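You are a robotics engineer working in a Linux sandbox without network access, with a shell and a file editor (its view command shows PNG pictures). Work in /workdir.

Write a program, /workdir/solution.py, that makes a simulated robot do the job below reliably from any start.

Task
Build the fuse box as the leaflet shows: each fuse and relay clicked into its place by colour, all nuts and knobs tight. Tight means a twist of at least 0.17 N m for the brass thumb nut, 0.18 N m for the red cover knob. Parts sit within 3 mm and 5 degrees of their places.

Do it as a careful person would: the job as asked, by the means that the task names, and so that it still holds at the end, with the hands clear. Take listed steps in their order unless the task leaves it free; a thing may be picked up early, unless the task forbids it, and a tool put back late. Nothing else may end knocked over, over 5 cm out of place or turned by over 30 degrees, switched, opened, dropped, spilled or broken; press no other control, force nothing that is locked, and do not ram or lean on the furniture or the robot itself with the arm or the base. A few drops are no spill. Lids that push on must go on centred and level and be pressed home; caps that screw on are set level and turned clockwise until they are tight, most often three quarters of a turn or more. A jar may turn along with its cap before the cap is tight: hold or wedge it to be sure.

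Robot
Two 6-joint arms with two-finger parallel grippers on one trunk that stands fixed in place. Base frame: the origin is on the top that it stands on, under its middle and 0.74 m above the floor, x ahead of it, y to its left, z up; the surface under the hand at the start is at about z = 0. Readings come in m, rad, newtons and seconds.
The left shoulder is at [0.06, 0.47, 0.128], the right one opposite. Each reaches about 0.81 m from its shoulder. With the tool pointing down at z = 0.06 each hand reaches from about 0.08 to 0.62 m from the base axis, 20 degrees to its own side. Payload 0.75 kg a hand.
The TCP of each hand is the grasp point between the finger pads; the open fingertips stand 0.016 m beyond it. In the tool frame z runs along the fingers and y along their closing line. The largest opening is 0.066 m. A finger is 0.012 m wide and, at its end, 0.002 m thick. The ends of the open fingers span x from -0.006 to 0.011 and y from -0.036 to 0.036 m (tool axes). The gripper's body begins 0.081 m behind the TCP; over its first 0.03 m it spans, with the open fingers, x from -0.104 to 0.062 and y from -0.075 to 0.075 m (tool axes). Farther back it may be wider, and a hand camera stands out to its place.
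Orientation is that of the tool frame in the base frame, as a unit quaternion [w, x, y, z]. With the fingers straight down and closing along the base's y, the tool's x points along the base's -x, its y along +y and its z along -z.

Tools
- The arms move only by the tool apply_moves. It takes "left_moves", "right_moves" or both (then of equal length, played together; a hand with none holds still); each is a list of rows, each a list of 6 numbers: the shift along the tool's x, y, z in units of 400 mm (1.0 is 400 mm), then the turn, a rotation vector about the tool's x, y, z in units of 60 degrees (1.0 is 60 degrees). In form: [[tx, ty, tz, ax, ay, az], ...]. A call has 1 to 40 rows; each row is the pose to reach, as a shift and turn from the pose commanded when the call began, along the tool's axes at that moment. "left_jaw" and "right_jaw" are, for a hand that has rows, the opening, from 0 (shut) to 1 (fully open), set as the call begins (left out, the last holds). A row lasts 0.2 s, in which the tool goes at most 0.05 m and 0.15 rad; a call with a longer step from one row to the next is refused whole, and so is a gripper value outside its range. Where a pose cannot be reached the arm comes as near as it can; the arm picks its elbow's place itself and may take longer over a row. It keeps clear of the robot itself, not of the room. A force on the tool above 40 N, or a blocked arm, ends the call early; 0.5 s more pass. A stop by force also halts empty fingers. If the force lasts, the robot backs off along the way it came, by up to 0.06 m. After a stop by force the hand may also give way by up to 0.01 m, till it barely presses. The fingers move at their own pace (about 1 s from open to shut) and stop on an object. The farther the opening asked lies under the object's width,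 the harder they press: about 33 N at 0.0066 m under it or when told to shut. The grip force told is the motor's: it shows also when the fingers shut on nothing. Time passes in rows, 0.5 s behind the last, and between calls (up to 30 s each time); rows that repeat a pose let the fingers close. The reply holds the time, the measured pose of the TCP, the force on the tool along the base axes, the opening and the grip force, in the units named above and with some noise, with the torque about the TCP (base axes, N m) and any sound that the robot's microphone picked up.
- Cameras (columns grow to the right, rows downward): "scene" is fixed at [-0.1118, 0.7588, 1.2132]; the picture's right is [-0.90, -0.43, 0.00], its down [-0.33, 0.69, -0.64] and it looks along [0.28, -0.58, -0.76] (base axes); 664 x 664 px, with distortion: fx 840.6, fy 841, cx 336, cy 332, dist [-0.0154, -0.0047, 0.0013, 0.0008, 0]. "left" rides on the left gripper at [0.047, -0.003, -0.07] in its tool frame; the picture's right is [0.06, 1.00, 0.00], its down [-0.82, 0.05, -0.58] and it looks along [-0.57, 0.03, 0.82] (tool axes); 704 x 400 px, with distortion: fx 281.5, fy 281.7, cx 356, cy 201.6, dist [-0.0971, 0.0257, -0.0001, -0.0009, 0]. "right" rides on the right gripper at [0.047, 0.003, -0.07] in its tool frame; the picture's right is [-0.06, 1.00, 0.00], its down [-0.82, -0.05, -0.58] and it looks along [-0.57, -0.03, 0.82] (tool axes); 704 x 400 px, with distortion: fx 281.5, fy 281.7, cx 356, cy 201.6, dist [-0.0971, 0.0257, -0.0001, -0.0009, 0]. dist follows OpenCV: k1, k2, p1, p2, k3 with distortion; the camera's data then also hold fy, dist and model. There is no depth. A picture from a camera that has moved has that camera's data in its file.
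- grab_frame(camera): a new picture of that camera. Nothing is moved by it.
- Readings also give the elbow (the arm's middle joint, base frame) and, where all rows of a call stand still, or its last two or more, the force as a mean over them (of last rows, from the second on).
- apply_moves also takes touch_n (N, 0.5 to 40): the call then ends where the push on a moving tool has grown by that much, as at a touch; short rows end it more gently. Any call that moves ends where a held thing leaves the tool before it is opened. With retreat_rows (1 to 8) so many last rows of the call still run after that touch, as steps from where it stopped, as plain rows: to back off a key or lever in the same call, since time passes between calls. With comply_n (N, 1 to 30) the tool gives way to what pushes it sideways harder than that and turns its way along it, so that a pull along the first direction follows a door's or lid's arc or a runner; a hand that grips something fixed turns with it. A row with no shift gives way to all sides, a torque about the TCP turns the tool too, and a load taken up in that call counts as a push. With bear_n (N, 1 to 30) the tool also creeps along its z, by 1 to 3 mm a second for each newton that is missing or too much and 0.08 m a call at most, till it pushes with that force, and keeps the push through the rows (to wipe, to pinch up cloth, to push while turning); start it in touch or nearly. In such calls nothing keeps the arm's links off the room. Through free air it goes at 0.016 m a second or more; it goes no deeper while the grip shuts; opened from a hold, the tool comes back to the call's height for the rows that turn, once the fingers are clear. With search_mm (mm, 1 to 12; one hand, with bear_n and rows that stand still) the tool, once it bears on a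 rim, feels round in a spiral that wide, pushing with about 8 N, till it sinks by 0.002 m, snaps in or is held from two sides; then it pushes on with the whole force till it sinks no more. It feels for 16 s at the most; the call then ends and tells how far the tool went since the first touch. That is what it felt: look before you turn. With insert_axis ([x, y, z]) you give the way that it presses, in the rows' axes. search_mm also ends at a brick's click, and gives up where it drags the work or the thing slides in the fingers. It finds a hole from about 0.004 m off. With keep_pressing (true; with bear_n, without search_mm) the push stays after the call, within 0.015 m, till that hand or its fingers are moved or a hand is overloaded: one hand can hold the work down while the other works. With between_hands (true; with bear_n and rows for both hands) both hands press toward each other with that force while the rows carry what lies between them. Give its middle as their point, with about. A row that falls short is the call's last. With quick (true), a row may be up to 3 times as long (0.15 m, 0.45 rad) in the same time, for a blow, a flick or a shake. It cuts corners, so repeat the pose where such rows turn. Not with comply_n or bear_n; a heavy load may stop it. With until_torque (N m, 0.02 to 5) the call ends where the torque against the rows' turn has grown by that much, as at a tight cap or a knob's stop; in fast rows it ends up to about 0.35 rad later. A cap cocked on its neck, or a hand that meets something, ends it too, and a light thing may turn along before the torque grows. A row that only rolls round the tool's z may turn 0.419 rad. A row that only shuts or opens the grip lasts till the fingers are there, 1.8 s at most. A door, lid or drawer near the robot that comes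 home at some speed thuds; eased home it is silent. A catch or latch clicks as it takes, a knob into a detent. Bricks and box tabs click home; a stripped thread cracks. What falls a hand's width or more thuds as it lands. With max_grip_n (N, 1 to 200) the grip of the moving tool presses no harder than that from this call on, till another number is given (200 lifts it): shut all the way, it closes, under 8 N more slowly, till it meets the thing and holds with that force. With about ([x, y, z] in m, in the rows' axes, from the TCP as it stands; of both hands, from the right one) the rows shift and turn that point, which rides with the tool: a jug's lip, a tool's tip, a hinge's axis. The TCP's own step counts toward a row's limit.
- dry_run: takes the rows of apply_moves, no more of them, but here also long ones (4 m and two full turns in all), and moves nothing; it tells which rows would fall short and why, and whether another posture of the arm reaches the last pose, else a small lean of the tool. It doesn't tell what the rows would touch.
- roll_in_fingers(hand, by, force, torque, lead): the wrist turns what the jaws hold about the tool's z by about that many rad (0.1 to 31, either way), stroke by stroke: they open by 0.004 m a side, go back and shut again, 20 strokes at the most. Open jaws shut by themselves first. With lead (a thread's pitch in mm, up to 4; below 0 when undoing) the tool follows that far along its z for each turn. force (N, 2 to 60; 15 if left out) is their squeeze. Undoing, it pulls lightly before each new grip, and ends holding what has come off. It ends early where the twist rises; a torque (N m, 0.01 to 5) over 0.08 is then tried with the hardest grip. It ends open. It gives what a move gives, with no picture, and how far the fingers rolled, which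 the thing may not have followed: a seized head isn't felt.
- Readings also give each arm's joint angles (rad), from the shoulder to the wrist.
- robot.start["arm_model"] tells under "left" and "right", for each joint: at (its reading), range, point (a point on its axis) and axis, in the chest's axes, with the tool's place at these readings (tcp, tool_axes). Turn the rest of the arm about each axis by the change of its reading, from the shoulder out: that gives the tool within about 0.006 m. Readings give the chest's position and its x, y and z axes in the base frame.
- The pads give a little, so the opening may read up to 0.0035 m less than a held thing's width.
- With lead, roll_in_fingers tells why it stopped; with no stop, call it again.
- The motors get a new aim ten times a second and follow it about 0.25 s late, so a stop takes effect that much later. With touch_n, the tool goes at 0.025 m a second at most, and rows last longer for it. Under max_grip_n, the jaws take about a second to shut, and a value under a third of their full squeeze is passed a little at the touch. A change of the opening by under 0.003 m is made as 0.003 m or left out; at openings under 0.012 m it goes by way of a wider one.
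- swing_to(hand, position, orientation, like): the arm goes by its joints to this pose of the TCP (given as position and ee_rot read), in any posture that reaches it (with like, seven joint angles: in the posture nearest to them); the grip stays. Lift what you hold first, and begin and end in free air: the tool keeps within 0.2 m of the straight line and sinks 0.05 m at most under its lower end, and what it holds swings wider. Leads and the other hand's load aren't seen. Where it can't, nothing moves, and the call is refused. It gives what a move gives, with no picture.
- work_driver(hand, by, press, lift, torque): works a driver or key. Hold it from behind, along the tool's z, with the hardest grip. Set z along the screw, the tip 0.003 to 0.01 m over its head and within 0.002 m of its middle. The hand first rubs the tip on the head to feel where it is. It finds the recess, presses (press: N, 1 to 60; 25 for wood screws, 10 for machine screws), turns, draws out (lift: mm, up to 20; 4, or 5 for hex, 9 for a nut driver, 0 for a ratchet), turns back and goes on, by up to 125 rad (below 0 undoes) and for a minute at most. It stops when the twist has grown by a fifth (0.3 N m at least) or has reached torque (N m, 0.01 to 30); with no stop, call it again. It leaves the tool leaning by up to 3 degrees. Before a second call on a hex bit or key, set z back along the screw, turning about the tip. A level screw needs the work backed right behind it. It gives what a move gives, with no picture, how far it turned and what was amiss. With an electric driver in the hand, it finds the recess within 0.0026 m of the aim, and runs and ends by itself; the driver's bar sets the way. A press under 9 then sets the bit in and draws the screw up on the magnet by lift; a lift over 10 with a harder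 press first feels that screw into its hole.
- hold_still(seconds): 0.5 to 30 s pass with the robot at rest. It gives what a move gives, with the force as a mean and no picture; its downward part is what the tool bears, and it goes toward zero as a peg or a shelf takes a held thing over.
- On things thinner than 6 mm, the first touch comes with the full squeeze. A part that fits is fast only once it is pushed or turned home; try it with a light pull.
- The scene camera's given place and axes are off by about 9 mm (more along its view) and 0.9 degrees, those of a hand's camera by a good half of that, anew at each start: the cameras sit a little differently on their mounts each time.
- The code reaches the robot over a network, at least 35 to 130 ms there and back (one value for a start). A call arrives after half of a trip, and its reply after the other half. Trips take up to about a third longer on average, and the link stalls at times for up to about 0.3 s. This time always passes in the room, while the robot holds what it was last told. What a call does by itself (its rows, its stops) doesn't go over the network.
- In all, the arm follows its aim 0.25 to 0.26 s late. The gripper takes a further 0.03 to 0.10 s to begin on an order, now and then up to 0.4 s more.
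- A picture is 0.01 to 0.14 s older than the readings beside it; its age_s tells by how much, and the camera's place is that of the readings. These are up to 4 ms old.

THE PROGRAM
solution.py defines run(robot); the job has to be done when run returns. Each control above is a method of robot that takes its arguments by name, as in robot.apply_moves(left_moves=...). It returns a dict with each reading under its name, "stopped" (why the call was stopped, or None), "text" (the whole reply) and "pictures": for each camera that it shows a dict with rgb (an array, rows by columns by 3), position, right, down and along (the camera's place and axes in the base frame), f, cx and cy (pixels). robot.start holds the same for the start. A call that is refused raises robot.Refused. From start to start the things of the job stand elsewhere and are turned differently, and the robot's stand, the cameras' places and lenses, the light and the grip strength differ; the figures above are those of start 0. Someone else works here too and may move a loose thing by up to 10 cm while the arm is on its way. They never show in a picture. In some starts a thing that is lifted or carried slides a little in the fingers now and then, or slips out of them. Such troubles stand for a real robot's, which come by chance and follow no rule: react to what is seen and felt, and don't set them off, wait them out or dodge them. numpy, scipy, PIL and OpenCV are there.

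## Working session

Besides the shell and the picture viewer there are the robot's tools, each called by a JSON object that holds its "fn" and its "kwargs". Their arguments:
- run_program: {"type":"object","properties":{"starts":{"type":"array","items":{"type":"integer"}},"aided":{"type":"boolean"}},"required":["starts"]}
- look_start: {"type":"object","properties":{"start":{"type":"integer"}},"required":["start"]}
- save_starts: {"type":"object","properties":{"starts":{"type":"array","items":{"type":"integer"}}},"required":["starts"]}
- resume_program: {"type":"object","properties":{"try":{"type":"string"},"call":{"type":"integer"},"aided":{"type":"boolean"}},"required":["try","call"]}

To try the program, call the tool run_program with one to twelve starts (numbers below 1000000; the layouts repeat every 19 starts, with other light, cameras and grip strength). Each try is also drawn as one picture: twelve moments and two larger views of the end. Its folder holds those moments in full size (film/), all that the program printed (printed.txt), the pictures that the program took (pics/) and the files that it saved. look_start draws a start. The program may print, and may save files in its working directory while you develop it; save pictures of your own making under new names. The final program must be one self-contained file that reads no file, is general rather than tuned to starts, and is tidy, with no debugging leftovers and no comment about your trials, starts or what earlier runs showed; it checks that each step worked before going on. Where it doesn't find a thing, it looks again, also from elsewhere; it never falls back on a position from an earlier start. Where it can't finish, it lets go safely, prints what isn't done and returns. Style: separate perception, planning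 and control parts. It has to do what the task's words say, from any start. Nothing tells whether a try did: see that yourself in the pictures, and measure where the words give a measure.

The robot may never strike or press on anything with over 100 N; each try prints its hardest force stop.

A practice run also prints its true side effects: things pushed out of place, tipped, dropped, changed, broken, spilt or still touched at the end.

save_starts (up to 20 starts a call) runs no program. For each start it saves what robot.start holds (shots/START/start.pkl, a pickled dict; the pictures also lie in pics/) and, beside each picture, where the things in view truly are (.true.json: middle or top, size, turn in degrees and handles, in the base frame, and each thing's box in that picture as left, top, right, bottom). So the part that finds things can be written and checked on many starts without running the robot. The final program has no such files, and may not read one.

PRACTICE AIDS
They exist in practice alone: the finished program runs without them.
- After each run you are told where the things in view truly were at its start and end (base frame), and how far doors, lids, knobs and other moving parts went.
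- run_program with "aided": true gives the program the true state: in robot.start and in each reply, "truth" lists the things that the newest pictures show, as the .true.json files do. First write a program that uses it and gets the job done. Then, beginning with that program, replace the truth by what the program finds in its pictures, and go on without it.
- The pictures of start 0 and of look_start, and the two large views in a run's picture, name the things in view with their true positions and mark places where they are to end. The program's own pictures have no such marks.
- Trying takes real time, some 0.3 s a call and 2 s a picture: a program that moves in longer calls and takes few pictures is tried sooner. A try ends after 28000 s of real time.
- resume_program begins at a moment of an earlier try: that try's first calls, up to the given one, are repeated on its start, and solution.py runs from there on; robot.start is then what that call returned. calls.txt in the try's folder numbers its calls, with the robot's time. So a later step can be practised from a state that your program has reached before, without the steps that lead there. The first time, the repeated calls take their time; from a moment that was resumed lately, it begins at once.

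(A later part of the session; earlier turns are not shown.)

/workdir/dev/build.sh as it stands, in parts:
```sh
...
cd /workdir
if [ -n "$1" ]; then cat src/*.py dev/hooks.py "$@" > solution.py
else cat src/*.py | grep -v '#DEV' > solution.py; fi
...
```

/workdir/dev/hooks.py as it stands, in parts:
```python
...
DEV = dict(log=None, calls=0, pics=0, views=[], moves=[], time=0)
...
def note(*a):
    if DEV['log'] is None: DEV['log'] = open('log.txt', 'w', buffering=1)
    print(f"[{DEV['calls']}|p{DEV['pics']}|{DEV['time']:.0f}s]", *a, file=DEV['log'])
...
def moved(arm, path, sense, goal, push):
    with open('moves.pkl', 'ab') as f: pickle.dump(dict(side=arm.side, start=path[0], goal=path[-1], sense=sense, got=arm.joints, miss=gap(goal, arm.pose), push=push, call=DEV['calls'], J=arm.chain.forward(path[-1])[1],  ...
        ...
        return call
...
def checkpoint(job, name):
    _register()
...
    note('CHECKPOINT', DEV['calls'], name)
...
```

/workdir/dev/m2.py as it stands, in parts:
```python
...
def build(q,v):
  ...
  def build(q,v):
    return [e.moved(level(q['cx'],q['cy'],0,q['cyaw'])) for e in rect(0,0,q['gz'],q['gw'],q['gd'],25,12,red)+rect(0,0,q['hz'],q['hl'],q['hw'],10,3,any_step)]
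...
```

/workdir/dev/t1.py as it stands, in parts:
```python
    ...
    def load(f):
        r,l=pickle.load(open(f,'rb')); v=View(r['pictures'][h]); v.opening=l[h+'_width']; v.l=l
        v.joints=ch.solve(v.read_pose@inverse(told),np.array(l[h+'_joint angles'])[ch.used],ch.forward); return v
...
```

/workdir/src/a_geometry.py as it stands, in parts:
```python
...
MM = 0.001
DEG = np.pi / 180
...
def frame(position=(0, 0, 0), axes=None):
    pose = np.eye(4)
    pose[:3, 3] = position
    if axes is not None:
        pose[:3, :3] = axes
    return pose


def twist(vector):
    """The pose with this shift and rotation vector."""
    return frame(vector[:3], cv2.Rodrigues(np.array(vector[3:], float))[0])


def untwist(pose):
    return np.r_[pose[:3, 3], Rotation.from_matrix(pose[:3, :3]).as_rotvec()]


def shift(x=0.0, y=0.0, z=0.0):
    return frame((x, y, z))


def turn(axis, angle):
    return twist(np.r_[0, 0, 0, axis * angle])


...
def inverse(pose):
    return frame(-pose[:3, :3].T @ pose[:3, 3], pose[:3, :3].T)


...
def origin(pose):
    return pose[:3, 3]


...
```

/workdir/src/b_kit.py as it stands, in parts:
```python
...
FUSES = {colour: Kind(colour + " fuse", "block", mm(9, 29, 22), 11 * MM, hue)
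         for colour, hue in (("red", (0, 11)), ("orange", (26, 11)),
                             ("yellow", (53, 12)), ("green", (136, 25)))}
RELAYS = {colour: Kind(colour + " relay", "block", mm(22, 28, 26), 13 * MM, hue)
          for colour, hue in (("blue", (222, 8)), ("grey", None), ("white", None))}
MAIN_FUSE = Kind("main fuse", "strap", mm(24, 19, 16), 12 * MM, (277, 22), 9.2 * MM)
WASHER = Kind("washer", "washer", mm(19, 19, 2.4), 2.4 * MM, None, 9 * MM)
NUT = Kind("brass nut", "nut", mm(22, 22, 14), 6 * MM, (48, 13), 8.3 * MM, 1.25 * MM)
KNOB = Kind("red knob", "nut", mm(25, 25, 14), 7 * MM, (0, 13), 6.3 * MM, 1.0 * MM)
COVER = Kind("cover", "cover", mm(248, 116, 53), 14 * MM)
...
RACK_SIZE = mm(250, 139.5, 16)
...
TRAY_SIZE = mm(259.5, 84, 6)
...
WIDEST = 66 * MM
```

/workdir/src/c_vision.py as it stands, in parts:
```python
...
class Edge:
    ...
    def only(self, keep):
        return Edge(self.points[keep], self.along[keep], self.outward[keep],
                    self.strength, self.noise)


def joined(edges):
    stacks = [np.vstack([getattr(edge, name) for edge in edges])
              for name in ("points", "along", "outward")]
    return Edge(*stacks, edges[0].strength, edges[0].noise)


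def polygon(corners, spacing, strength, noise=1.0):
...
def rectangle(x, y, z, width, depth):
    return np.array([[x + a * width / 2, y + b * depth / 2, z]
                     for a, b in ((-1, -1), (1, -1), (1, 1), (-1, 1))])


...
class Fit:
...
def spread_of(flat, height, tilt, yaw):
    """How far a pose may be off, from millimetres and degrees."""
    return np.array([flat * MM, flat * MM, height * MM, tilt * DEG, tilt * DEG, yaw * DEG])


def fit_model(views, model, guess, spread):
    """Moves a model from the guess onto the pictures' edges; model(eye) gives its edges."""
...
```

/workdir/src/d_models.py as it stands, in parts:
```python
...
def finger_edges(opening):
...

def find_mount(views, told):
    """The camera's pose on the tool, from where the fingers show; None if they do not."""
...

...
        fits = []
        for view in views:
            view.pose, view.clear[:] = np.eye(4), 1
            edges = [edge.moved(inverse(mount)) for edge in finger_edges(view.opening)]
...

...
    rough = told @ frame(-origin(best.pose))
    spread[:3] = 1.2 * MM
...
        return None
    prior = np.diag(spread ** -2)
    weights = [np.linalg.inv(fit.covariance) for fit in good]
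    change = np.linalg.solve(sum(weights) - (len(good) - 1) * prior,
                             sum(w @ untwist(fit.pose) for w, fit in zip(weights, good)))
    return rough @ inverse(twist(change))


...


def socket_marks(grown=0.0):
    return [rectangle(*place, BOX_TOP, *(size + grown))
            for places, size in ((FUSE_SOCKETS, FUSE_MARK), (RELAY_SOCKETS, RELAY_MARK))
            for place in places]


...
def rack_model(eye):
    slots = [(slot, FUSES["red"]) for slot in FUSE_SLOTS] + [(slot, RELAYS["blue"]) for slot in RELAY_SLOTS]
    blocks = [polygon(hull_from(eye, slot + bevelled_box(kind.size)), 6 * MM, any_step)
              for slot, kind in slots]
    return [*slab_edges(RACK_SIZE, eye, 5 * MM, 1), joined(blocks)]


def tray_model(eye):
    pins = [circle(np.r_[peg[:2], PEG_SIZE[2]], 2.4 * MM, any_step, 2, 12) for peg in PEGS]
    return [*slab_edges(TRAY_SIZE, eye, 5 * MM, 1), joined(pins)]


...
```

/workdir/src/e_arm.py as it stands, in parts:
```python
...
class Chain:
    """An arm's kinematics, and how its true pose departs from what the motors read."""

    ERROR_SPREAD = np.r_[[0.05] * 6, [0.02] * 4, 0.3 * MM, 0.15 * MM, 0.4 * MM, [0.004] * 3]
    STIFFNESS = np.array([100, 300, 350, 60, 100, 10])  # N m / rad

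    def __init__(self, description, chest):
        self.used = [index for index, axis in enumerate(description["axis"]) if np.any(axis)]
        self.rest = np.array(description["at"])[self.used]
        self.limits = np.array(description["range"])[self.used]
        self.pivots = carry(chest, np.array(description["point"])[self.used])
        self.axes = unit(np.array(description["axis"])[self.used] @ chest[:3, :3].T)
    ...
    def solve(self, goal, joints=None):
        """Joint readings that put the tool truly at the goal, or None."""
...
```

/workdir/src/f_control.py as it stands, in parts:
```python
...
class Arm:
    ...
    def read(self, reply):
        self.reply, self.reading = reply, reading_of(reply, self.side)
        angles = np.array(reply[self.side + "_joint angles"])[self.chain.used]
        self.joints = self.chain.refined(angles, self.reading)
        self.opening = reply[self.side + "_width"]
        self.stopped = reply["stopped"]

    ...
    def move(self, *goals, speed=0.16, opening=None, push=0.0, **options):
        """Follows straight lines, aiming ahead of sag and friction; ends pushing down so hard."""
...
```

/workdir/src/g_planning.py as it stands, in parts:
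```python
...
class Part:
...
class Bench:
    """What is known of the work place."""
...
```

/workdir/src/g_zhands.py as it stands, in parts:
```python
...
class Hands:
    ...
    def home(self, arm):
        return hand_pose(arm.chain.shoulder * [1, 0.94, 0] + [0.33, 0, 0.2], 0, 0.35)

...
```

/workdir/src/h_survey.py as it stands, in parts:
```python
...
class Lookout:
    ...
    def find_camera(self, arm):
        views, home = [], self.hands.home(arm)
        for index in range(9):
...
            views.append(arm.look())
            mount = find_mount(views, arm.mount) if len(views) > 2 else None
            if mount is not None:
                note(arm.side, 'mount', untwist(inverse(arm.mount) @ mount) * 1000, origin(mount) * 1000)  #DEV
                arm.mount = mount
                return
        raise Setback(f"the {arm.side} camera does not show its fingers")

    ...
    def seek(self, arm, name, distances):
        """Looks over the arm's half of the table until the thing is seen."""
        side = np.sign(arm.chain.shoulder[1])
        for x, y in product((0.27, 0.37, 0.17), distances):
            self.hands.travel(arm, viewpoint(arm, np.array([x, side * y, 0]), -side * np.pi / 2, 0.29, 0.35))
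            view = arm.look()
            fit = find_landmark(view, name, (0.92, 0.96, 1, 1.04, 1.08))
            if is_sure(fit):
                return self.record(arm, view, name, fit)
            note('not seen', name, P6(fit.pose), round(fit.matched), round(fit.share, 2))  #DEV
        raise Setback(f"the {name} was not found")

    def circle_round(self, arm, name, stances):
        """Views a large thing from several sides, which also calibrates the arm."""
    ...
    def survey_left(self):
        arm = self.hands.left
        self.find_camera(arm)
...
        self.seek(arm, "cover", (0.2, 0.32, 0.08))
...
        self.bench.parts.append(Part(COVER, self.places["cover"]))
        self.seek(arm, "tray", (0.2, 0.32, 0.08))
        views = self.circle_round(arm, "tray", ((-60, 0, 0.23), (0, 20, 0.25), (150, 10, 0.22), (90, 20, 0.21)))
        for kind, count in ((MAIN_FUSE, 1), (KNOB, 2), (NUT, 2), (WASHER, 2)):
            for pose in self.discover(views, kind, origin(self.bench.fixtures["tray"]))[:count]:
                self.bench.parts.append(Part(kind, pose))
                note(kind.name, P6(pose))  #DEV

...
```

View /workdir/tmp/a.png

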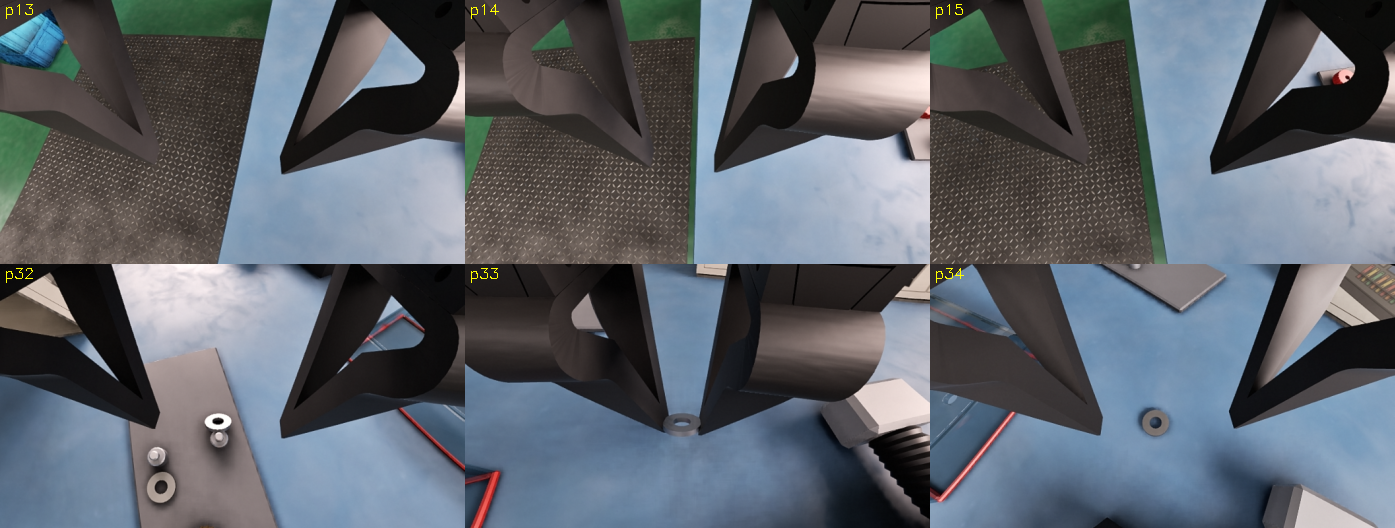

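```bash
cd /workdir; python3 - <<'E'
p='src/d_models.py'; s=open(p).read()
i=s.index('def find_mount'); j=s.index('def socket_marks')
s=s[:i]+'''def find_mount(views, told):
    """The camera's pose on the tool, from where the fingers show; None if they do not."""
    spread = spread_of(5, 5, 0.3, 0.3)

    def fits_from(mount):
        fits = []
        for view in views:
            view.pose, view.clear[:] = np.eye(4), 1
            edges = [edge.moved(inverse(mount)) for edge in finger_edges(view.opening)]
            fits.append(fit_model([view], lambda eye: edges, np.eye(4), spread))
        return [fit for fit in fits if abs(untwist(fit.pose)[3:]).max() < 1.3 * DEG]

    best = max(fits_from(told), key=lambda fit: fit.matched, default=Fit(np.eye(4)))
    rough = told @ frame(-origin(best.pose))
    spread[:3] = 1.2 * MM
    good = [fit for fit in fits_from(rough) if fit.share > 0.75]
    if len(good) < 3:
        return None
    prior = np.diag(spread ** -2)
    weights = [np.linalg.inv(fit.covariance) for fit in good]
    change = np.linalg.solve(sum(weights) - (len(good) - 1) * prior,
                             sum(w @ untwist(fit.pose) for w, fit in zip(weights, good)))
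    return rough @ inverse(twist(change))


def slab_edges(size, eye, spacing, noise):
    """The rim of a slab's top, and the foot of each wall that faces the eye."""
    rim = polygon(rectangle(0, 0, size[2], *size[:2]), spacing, any_step, noise)
    facing = ((eye - rim.points) * np.cross(rim.along, Z)).sum(1) > 0
    walls = joined([rim.only(facing), rim.only(facing).moved(shift(z=-size[2]))])
    walls.noise = 1.7 * noise
    return [rim.only(~facing), walls]


'''+s[j:]
s=s.replace('''def plate_edge(size):
    return polygon(rectangle(0, 0, size[2], *size[:2]), 5 * MM, any_step)


''','').replace('plate_edge(RACK_SIZE)','*slab_edges(RACK_SIZE, eye, 5 * MM, 1)').replace('plate_edge(TRAY_SIZE)','*slab_edges(TRAY_SIZE, eye, 5 * MM, 1)')
open(p,'w').write(s)
p='src/e_arm.py'; s=open(p).read(); s=s.replace('[0.002] * 3]','[0.004] * 3]'); open(p,'w').write(s)
p='src/g_zhands.py'; s=open(p).read(); s=s.replace('[1, 1.25, 0] + [0.27, 0, 0.2]','[1, 0.94, 0] + [0.33, 0, 0.2]'); open(p,'w').write(s)
p='src/h_survey.py'; s=open(p).read()
s=s.replace('''            arm.move(shift(z=-0.05) @ home @ turn(Z, (index - 1) * 0.2), opening=WIDEST / (1 + index % 2))''','''            aside = shift(-0.015 * index, -0.04 * index * home[1, 3], -0.04)
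            arm.move(aside @ home, opening=WIDEST / (1 + index % 2))''')
i=s.index('        self.seek(arm, "tray"'); j=s.index('        for kind, count in')
s=s[:i]+'''        self.circle_round(arm, "box", ((90, 10, 0.27), (130, 0, 0.23), (50, 0, 0.23)))
        self.seek(arm, "cover", (0.2, 0.32, 0.08))
        self.circle_round(arm, "cover", ((170, 15, 0.25), (-50, 0, 0.25)))
        self.bench.parts.append(Part(COVER, self.places["cover"]))
        self.seek(arm, "tray", (0.2, 0.32, 0.08))
        views = self.circle_round(arm, "tray", ((-60, 0, 0.23), (0, 20, 0.25), (150, 10, 0.22), (90, 20, 0.21)))
'''+s[j:]
s=s.replace("(0.96, 1, 1.04))","(0.92, 0.96, 1, 1.04, 1.08))")
open(p,'w').write(s)
p='dev/hooks.py'; s=open(p).read()
s=s[:s.index('def checkpoint')]+'''def _register():
    import types
    m = types.ModuleType(Bench.__module__); m.__dict__.update(globals()); sys.modules[Bench.__module__] = m
    return {k.name: k for k in [*FUSES.values(), *RELAYS.values(), MAIN_FUSE, WASHER, NUT, KNOB, COVER]}
def checkpoint(job, name):
    _register()
    class P(pickle.Pickler):
        def persistent_id(s, o): return o.name if isinstance(o, Kind) else 'robot' if isinstance(o, Spy) else None
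    with open(f"cp_{DEV['calls']}.pkl", 'wb') as f: P(f).dump(job)
    note('CHECKPOINT', DEV['calls'], name)
def restore(robot, data, call):
    import io, base64
    kinds = _register(); DEV['calls'] = call
    class U(pickle.Unpickler):
        def persistent_load(s, i): return kinds.get(i, robot)
    return U(io.BytesIO(base64.b64decode(data))).load()
'''
s=s.replace("    def __reduce__(s): return (str, ('robot',))\n","")
open(p,'w').write(s)
E
cat > dev/cp.sh <<'E'
#!/bin/sh
# cp.sh run call script : build a script that resumes from a checkpoint (CP, CP_CALL)
cd /workdir; echo "CP='$(base64 -w0 runs/$1/cp_$2.pkl)'; CP_CALL=$2" > tmp/cp.py; dev/build.sh tmp/cp.py $3
E
chmod +x dev/cp.sh; dev/build.sh exp/e4.py
```

```text
(no output)
```

{"fn": "run_program", "kwargs": {"starts": [2], "aided": true}}

```text
start 2: the program ran to its end; ended at 790 s after 309 calls; force stops 0; side effects: none; picture: runs/010_start2/film.png
truly, at the start (base frame, m): fuse box body middle [0.182, -0.123, 0.039], turned -77.0 degrees; main fuse middle [0.384, 0.112, 0.014], turned -80.0 degrees; flat washer middle [0.356, 0.153, 0.012], turned -78.0 degrees; flat washer middle [0.404, 0.184, 0.007], turned -92.0 degrees; clear cover middle [0.127, 0.221, 0.026], turned -73.0 degrees; red blade fuse middle [0.225, -0.442, 0.022], turned -90.0 degrees; yellow blade fuse middle [0.225, -0.302, 0.022], turned -90.0 degrees; green blade fuse middle [0.225, -0.498, 0.022], turned -90.0 degrees; orange blade fuse middle [0.225, -0.358, 0.022], turned -90.0 degrees; yellow blade fuse middle [0.225, -0.386, 0.022], turned -90.0 degrees; red blade fuse middle [0.225, -0.33, 0.022], turned -90.0 degrees; orange blade fuse middle [0.225, -0.47, 0.022], turned -90.0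 degrees; green blade fuse middle [0.225, -0.414, 0.022], turned -90.0 degrees; grey power relay middle [0.295, -0.429, 0.024], turned -90.0 degrees; blue power relay middle [0.295, -0.313, 0.024], turned -90.0 degrees; blue power relay middle [0.295, -0.487, 0.024], turned -90.0 degrees
truly, at the end (base frame, m): fuse box body middle [0.196, -0.11, 0.039], turned -70.0 degrees; main fuse middle [0.189, -0.189, 0.041], turned -71.0 degrees; flat washer middle [0.213, -0.18, 0.04], turned -4.0 degrees; flat washer middle [0.164, -0.197, 0.04], turned -49.0 degrees; clear cover middle [0.127, 0.221, 0.026], turned -73.0 degrees; red blade fuse middle [0.225, -0.442, 0.022], turned -90.0 degrees; yellow blade fuse middle [0.225, -0.302, 0.022], turned -90.0 degrees; green blade fuse middle [0.225, -0.498, 0.022], turned -90.0 degrees; orange blade fuse middle [0.225, -0.358, 0.022], turned -90.0 degrees; yellow blade fuse middle [0.225, -0.386, 0.022], turned -90.0 degrees; red blade fuse middle [0.225, -0.33, 0.022], turned -90.0 degrees; orange blade fuse middle [0.225, -0.47, 0.022], turned -90.0 degrees; green blade fuse middle [0.225, -0.414, 0.022], turned -90.0 degrees; grey power relay middle [0.295, -0.429, 0.024], turned -90.0 degrees; blue power relay middle [0.295, -0.313, 0.024], turned -90.0 degrees; blue power relay middle [0.295, -0.487, 0.024], turned -90.0 degrees
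```

```bash
cd /workdir; f=runs/010_start2/log.txt; grep -E "mount|sight left|missed|not seen|SETB" $f; tail -n 75 $f | cut -c1-250 | grep -vE "discovered|spot|lifted|\] grip |tips|gripped|locate|settled"
```

```text
[8|p3|8s] right mount [ 5.49  0.36  3.46 -0.54 -8.61 -9.78] [ 45.04   7.36 -67.82]
[32|p15|64s] left mount [ -6.22   2.73  -2.14  -4.98   0.88 -12.93] [ 46.6   -8.6  -72.86]
[35|p16|76s] sight left box [ 135.9 -120.7    3.6   -4.     1.5  -76.6] 256 0.95 chi 0.72
[37|p17|80s] sight left box [ 147.9 -129.4   -0.7   -0.3   -0.2  -77.8] 230 0.97 chi 0.77
[39|p18|85s] sight left box [ 145.8 -129.    -0.3   -0.2    0.1  -77.3] 249 0.96 chi 0.76
[41|p19|91s] sight left cover [128.  222.   -2.6   0.1  -0.8 106.4] 114 0.99 chi 0.78
[43|p20|97s] sight left cover [127.7 220.5   1.5   0.1   0.4 106.6] 136 0.95 chi 0.8
[45|p21|106s] sight left cover [126.8 222.3  -0.3  -0.4   0.1 106.5] 123 0.86 chi 0.81
[47|p22|114s] sight left tray [380.4 209.9  -3.3  -0.    0.8 -89.9] 167 0.98 chi 0.91
[49|p23|122s] sight left tray [379.2 209.7  -2.9  -0.6   0.1 -90.4] 121 0.86 chi 1.12
[51|p24|128s] sight left tray [380.4 210.2  -4.6  -0.6   1.1 -90. ] 106 0.86 chi 1.36
[53|p25|136s] sight left tray [379.2 209.8  -2.3   0.1   0.1 -90.4] 151 0.93 chi 1.39
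[55|p26|142s] sight left tray [379.9 209.9  -1.3   0.3  -0.1 -90.3] 114 0.86 chi 1.36
[166|p43|350s] in hand [ 0.3 -0.1  0.1 -0.4  1.1  0. ] 28 0.89 [ 2.58 -0.06 14.6 ]
[167|p43|352s] down part [ 1.4  0.   5.8 -1.4 35.7 -2.4] F [0.5, -1.9, -1.4] M [0.03, 0.09, 0.01] w 0.0168 29.7
[187|p45|391s] in hand [ 0.9 -0.3  0.3  0.  -0.9 -0. ] 20 0.61 [ 3.26 -0.33 19.74]
[187|p45|391s] box [ 0.3  0.8 -0.4  0.3 -0.1 -0. ] 124 0.98
[191|p45|397s] dipped part [-0.  -0.1 -2.7 -0.4  0.4 -0.1] F [0.9, 3.5, 0.2] M [-0.16, 0.05, -0.01] w 0.0168 30.2
[193|p46|399s] down part [  1.1   0.2 -17.1  -0.1  -0.1   0.1] F [1.1, 2.7, 0.3] M [-0.13, 0.06, -0.02] w 0.0168 30.3
[211|p50|430s] in hand [ 0.6  0.1  0.4 -0.7  0.2 -0. ] 31 0.7 [ 0.51  0.07 24.31]
[212|p50|433s] down part [ 3.  -0.4  1.  -0.7  0.3  0.2] F [1.1, -2.4, -1.1] M [0.13, 0.13, -0.01] w 0.0217 30.0
[232|p52|471s] in hand [ 1.3 -0.4  0.6 -0.4  0.3 -0. ] 25 0.55 [ 0.3  -0.39 24.91]
[232|p52|471s] box [ 0.4  0.5 -0.6  0.2 -0.2 -0.1] 154 0.96
[242|p52|486s] dipped part [-0.4 -0.1 -2.3 -1.   0.5  0.1] F [-0.4, -1.2, -0.3] M [0.12, -0.02, -0.03] w 0.0215 29.6
[244|p53|488s] pushed part [-0.3  0.1 -3.8 -0.1  0.3  0. ] F [0.3, 2.5, 7.5] M [-0.07, -0.02, -0.01] w 0.0215 29.9
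[245|p54|488s] in hand [ 0.2  0.   0.3 -1.  -3.  -0. ] 32 0.73 [ 0.07 -0.37 24.63]
[245|p54|488s] CHECKPOINT 245 nut
[246|p54|550s]    < roll_in_fingers None {'fingers rolled': 3.822, 'strokes': 4}
[246|p54|550s] rolled part [  -0.1    0.7  -12.2   -0.9   -3.1 -115.6] F [0.7, 0.9, -0.5] M [0.2, 0.02, -0.01] w 0.0653 0.1
[246|p54|550s] [1.304, -0.098, 0.0, 2.257, -0.028, 0.967, 3.051]
[248|p55|624s]    < roll_in_fingers None {'fingers rolled': 2.827, 'strokes': 4}
[248|p55|624s] rolled part [  0.7   0.3 -13.9  -2.5  -3.3 -86.7] F [0.6, 1.3, 1.0] M [-0.11, -0.05, 0.08] w 0.066 0.1
[248|p55|624s] [1.285, -0.084, 0.0, 2.248, -0.003, 0.977, 2.517]
[250|p56|692s]    < roll_in_fingers the grip shut on nothing {'fingers rolled': 1.047, 'strokes': 1}
[250|p56|692s] rolled part [  4.4   5.8 -23.   -1.7  -1.5  -9.6] F [-0.6, 3.1, 0.6] M [-0.19, -0.02, 0.03] w 0.0 23.3
[250|p56|692s] [1.281, -0.047, 0.0, 2.243, 0.002, 0.942, 1.164]
[252|p57|694s]    < roll_in_fingers the jaws are shut, and hold nothing {'fingers rolled': 0.0, 'strokes': 0}
[252|p57|694s] rolled part [  4.2   5.7 -23.1  -1.7  -1.5  -9.6] F [-0.6, 2.6, 1.3] M [-0.19, 0.0, 0.04] w 0.0 22.8
[252|p57|694s] [1.281, -0.047, 0.0, 2.244, 0.002, 0.942, 1.164]
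[254|p58|696s]    < roll_in_fingers the jaws are shut, and hold nothing {'fingers rolled': 0.0, 'strokes': 0}
[254|p58|696s] rolled part [  4.2   5.6 -23.1  -1.7  -1.5  -9.6] F [0.0, 1.9, 0.8] M [-0.15, -0.03, 0.07] w 0.0 23.0
[254|p58|696s] [1.281, -0.049, 0.0, 2.244, 0.002, 0.941, 1.164]
[277|p62|736s] in hand [ 0.4  0.2  0.3 -0.1 -0.6  0. ] 27 0.62 [ 1.99  0.16 23.69]
[278|p62|738s] down part [ 1.5 -2.3 -0.1 -0.3 -0.6  0. ] F [3.0, -7.1, 2.4] M [0.28, 0.07, -0.02] w 0.0217 29.7
[296|p64|774s] in hand [ 1.2 -0.7  0.6  0.3 -1.2  0. ] 16 0.39 [ 0.68 -0.66 22.66]
[296|p64|774s] box [ 0.1  2.2  0.5 -0.1  0.1 -1.1] 29 0.21
[299|p64|778s] dipped part [-0.9 -0.4 -3.2 -0.8  0.8  0.1] F [0.3, 0.2, -0.4] M [-0.1, 0.03, -0.03] w 0.0217 30.1
[301|p65|781s] pushed part [-0.8 -1.3 -5.3 -0.5  0.3 -0. ] F [-0.9, -0.5, 1.4] M [0.0, 0.01, 0.01] w 0.0217 30.3
[302|p66|781s] in hand [ 0.5  0.3  0.3 -1.8 -1.5 -0. ] 23 0.54 [ 0.23 -0.34 22.32]
[302|p66|781s] CHECKPOINT 302 nut
```

```bash
cd /workdir && ls -la . src dev exp runs && wc -l src/*.py
```

```text
.:
total 116
drwxr-xr-x 11 agent agent  4096 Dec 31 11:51 .
drwxr-xr-x 22 root  root   4096 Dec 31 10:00 ..
drwxr-xr-x  2 agent agent  4096 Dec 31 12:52 __pycache__
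drwxr-xr-x  2 agent agent  4096 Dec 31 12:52 dev
drwxr-xr-x  2 agent agent  4096 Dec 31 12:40 exp
drwxr-xr-x  2 agent agent  4096 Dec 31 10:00 pics
drwxr-xr-x 17 agent agent  4096 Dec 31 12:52 runs
drwxr-xr-x 22 agent agent  4096 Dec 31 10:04 shots
-rw-r--r--  1 agent agent 67842 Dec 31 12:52 solution.py
drwxr-xr-x  2 agent agent  4096 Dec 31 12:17 src
drwxr-xr-x  3 agent agent  4096 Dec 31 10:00 start0
drwxr-xr-x  2 agent agent  4096 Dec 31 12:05 tmp

dev:
total 104
drwxr-xr-x  2 agent agent 4096 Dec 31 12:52 .
drwxr-xr-x 11 agent agent 4096 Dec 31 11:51 ..
-rw-r--r--  1 agent agent 2558 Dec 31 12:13 ba.py
-rw-r--r--  1 agent agent 2060 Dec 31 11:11 ba1.py
-rw-r--r--  1 agent agent 1553 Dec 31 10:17 base0.py
-rw-r--r--  1 agent agent 3427 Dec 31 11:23 box1.py
-rwxr-xr-x  1 agent agent  253 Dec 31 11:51 build.sh
-rw-r--r--  1 agent agent  957 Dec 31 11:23 cal1.py
-rwxr-xr-x  1 agent agent  204 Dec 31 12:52 cp.sh
-rw-r--r--  1 agent agent 4632 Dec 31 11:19 fing.py
-rw-r--r--  1 agent agent 2594 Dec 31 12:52 hooks.py
-rw-r--r--  1 agent agent 1292 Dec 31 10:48 kin.py
-rw-r--r--  1 agent agent 3832 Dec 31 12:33 lib.py
-rw-r--r--  1 agent agent 1421 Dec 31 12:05 m1.py
-rw-r--r--  1 agent agent 2261 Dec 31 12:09 m2.py
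-rw-r--r--  1 agent agent  738 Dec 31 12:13 m3.py
-rw-r--r--  1 agent agent  720 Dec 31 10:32 mont.py
-rw-r--r--  1 agent agent  532 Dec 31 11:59 mv.py
-rw-r--r--  1 agent agent  564 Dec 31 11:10 pk.py
-rw-r--r--  1 agent agent 1409 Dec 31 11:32 sag.py
-rw-r--r--  1 agent agent 1689 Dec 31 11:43 t1.py
-rw-r--r--  1 agent agent 1603 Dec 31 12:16 t2.py
-rw-r--r--  1 agent agent  994 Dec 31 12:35 t3.py
-rw-r--r--  1 agent agent  427 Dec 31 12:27 v.py
-rw-r--r--  1 agent agent 2352 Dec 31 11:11 vis0.py

exp:
total 28
drwxr-xr-x  2 agent agent 4096 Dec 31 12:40 .
drwxr-xr-x 11 agent agent 4096 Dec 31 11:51 ..
-rw-r--r--  1 agent agent 4334 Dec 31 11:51 e1.py
-rw-r--r--  1 agent agent 2911 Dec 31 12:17 e2.py
-rw-r--r--  1 agent agent  900 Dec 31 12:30 e3.py
-rw-r--r--  1 agent agent 4023 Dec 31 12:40 e4.py

runs:
total 68
drwxr-xr-x 17 agent agent 4096 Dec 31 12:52 .
drwxr-xr-x 11 agent agent 4096 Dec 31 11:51 ..
drwxr-xr-x  4 agent agent 4096 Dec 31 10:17 002_start0
drwxr-xr-x  4 agent agent 4096 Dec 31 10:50 003_start0
drwxr-xr-x  4 agent agent 4096 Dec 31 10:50 003_start3
drwxr-xr-x  4 agent agent 4096 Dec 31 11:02 004_start1
drwxr-xr-x  4 agent agent 4096 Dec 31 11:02 004_start16
drwxr-xr-x  4 agent agent 4096 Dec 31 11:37 005_start1
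drwxr-xr-x  4 agent agent 4096 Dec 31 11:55 006_start5
drwxr-xr-x  4 agent agent 4096 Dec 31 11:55 006_start7
drwxr-xr-x  4 agent agent 4096 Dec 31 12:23 007_start2
drwxr-xr-x  4 agent agent 4096 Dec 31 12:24 007_start7
drwxr-xr-x  4 agent agent 4096 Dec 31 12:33 008_start2
drwxr-xr-x  4 agent agent 4096 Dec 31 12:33 008_start7
drwxr-xr-x  4 agent agent 4096 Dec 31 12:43 009_start2
drwxr-xr-x  4 agent agent 4096 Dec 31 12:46 009_start7
drwxr-xr-x  4 agent agent 4096 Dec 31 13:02 010_start2

src:
total 80
drwxr-xr-x  2 agent agent  4096 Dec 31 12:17 .
drwxr-xr-x 11 agent agent  4096 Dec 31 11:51 ..
-rw-r--r--  1 agent agent  2966 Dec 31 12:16 a_geometry.py
-rw-r--r--  1 agent agent  3164 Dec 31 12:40 b_kit.py
-rw-r--r--  1 agent agent 15422 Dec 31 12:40 c_vision.py
-rw-r--r--  1 agent agent  9107 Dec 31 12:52 d_models.py
-rw-r--r--  1 agent agent  6408 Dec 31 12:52 e_arm.py
-rw-r--r--  1 agent agent  7351 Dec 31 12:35 f_control.py
-rw-r--r--  1 agent agent  7292 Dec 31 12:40 g_planning.py
-rw-r--r--  1 agent agent  1439 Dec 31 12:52 g_zhands.py
-rw-r--r--  1 agent agent  8076 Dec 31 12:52 h_survey.py
  111 src/a_geometry.py
   78 src/b_kit.py
  346 src/c_vision.py
  200 src/d_models.py
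  134 src/e_arm.py
  163 src/f_control.py
  161 src/g_planning.py
   32 src/g_zhands.py
  149 src/h_survey.py
 1374 total
```

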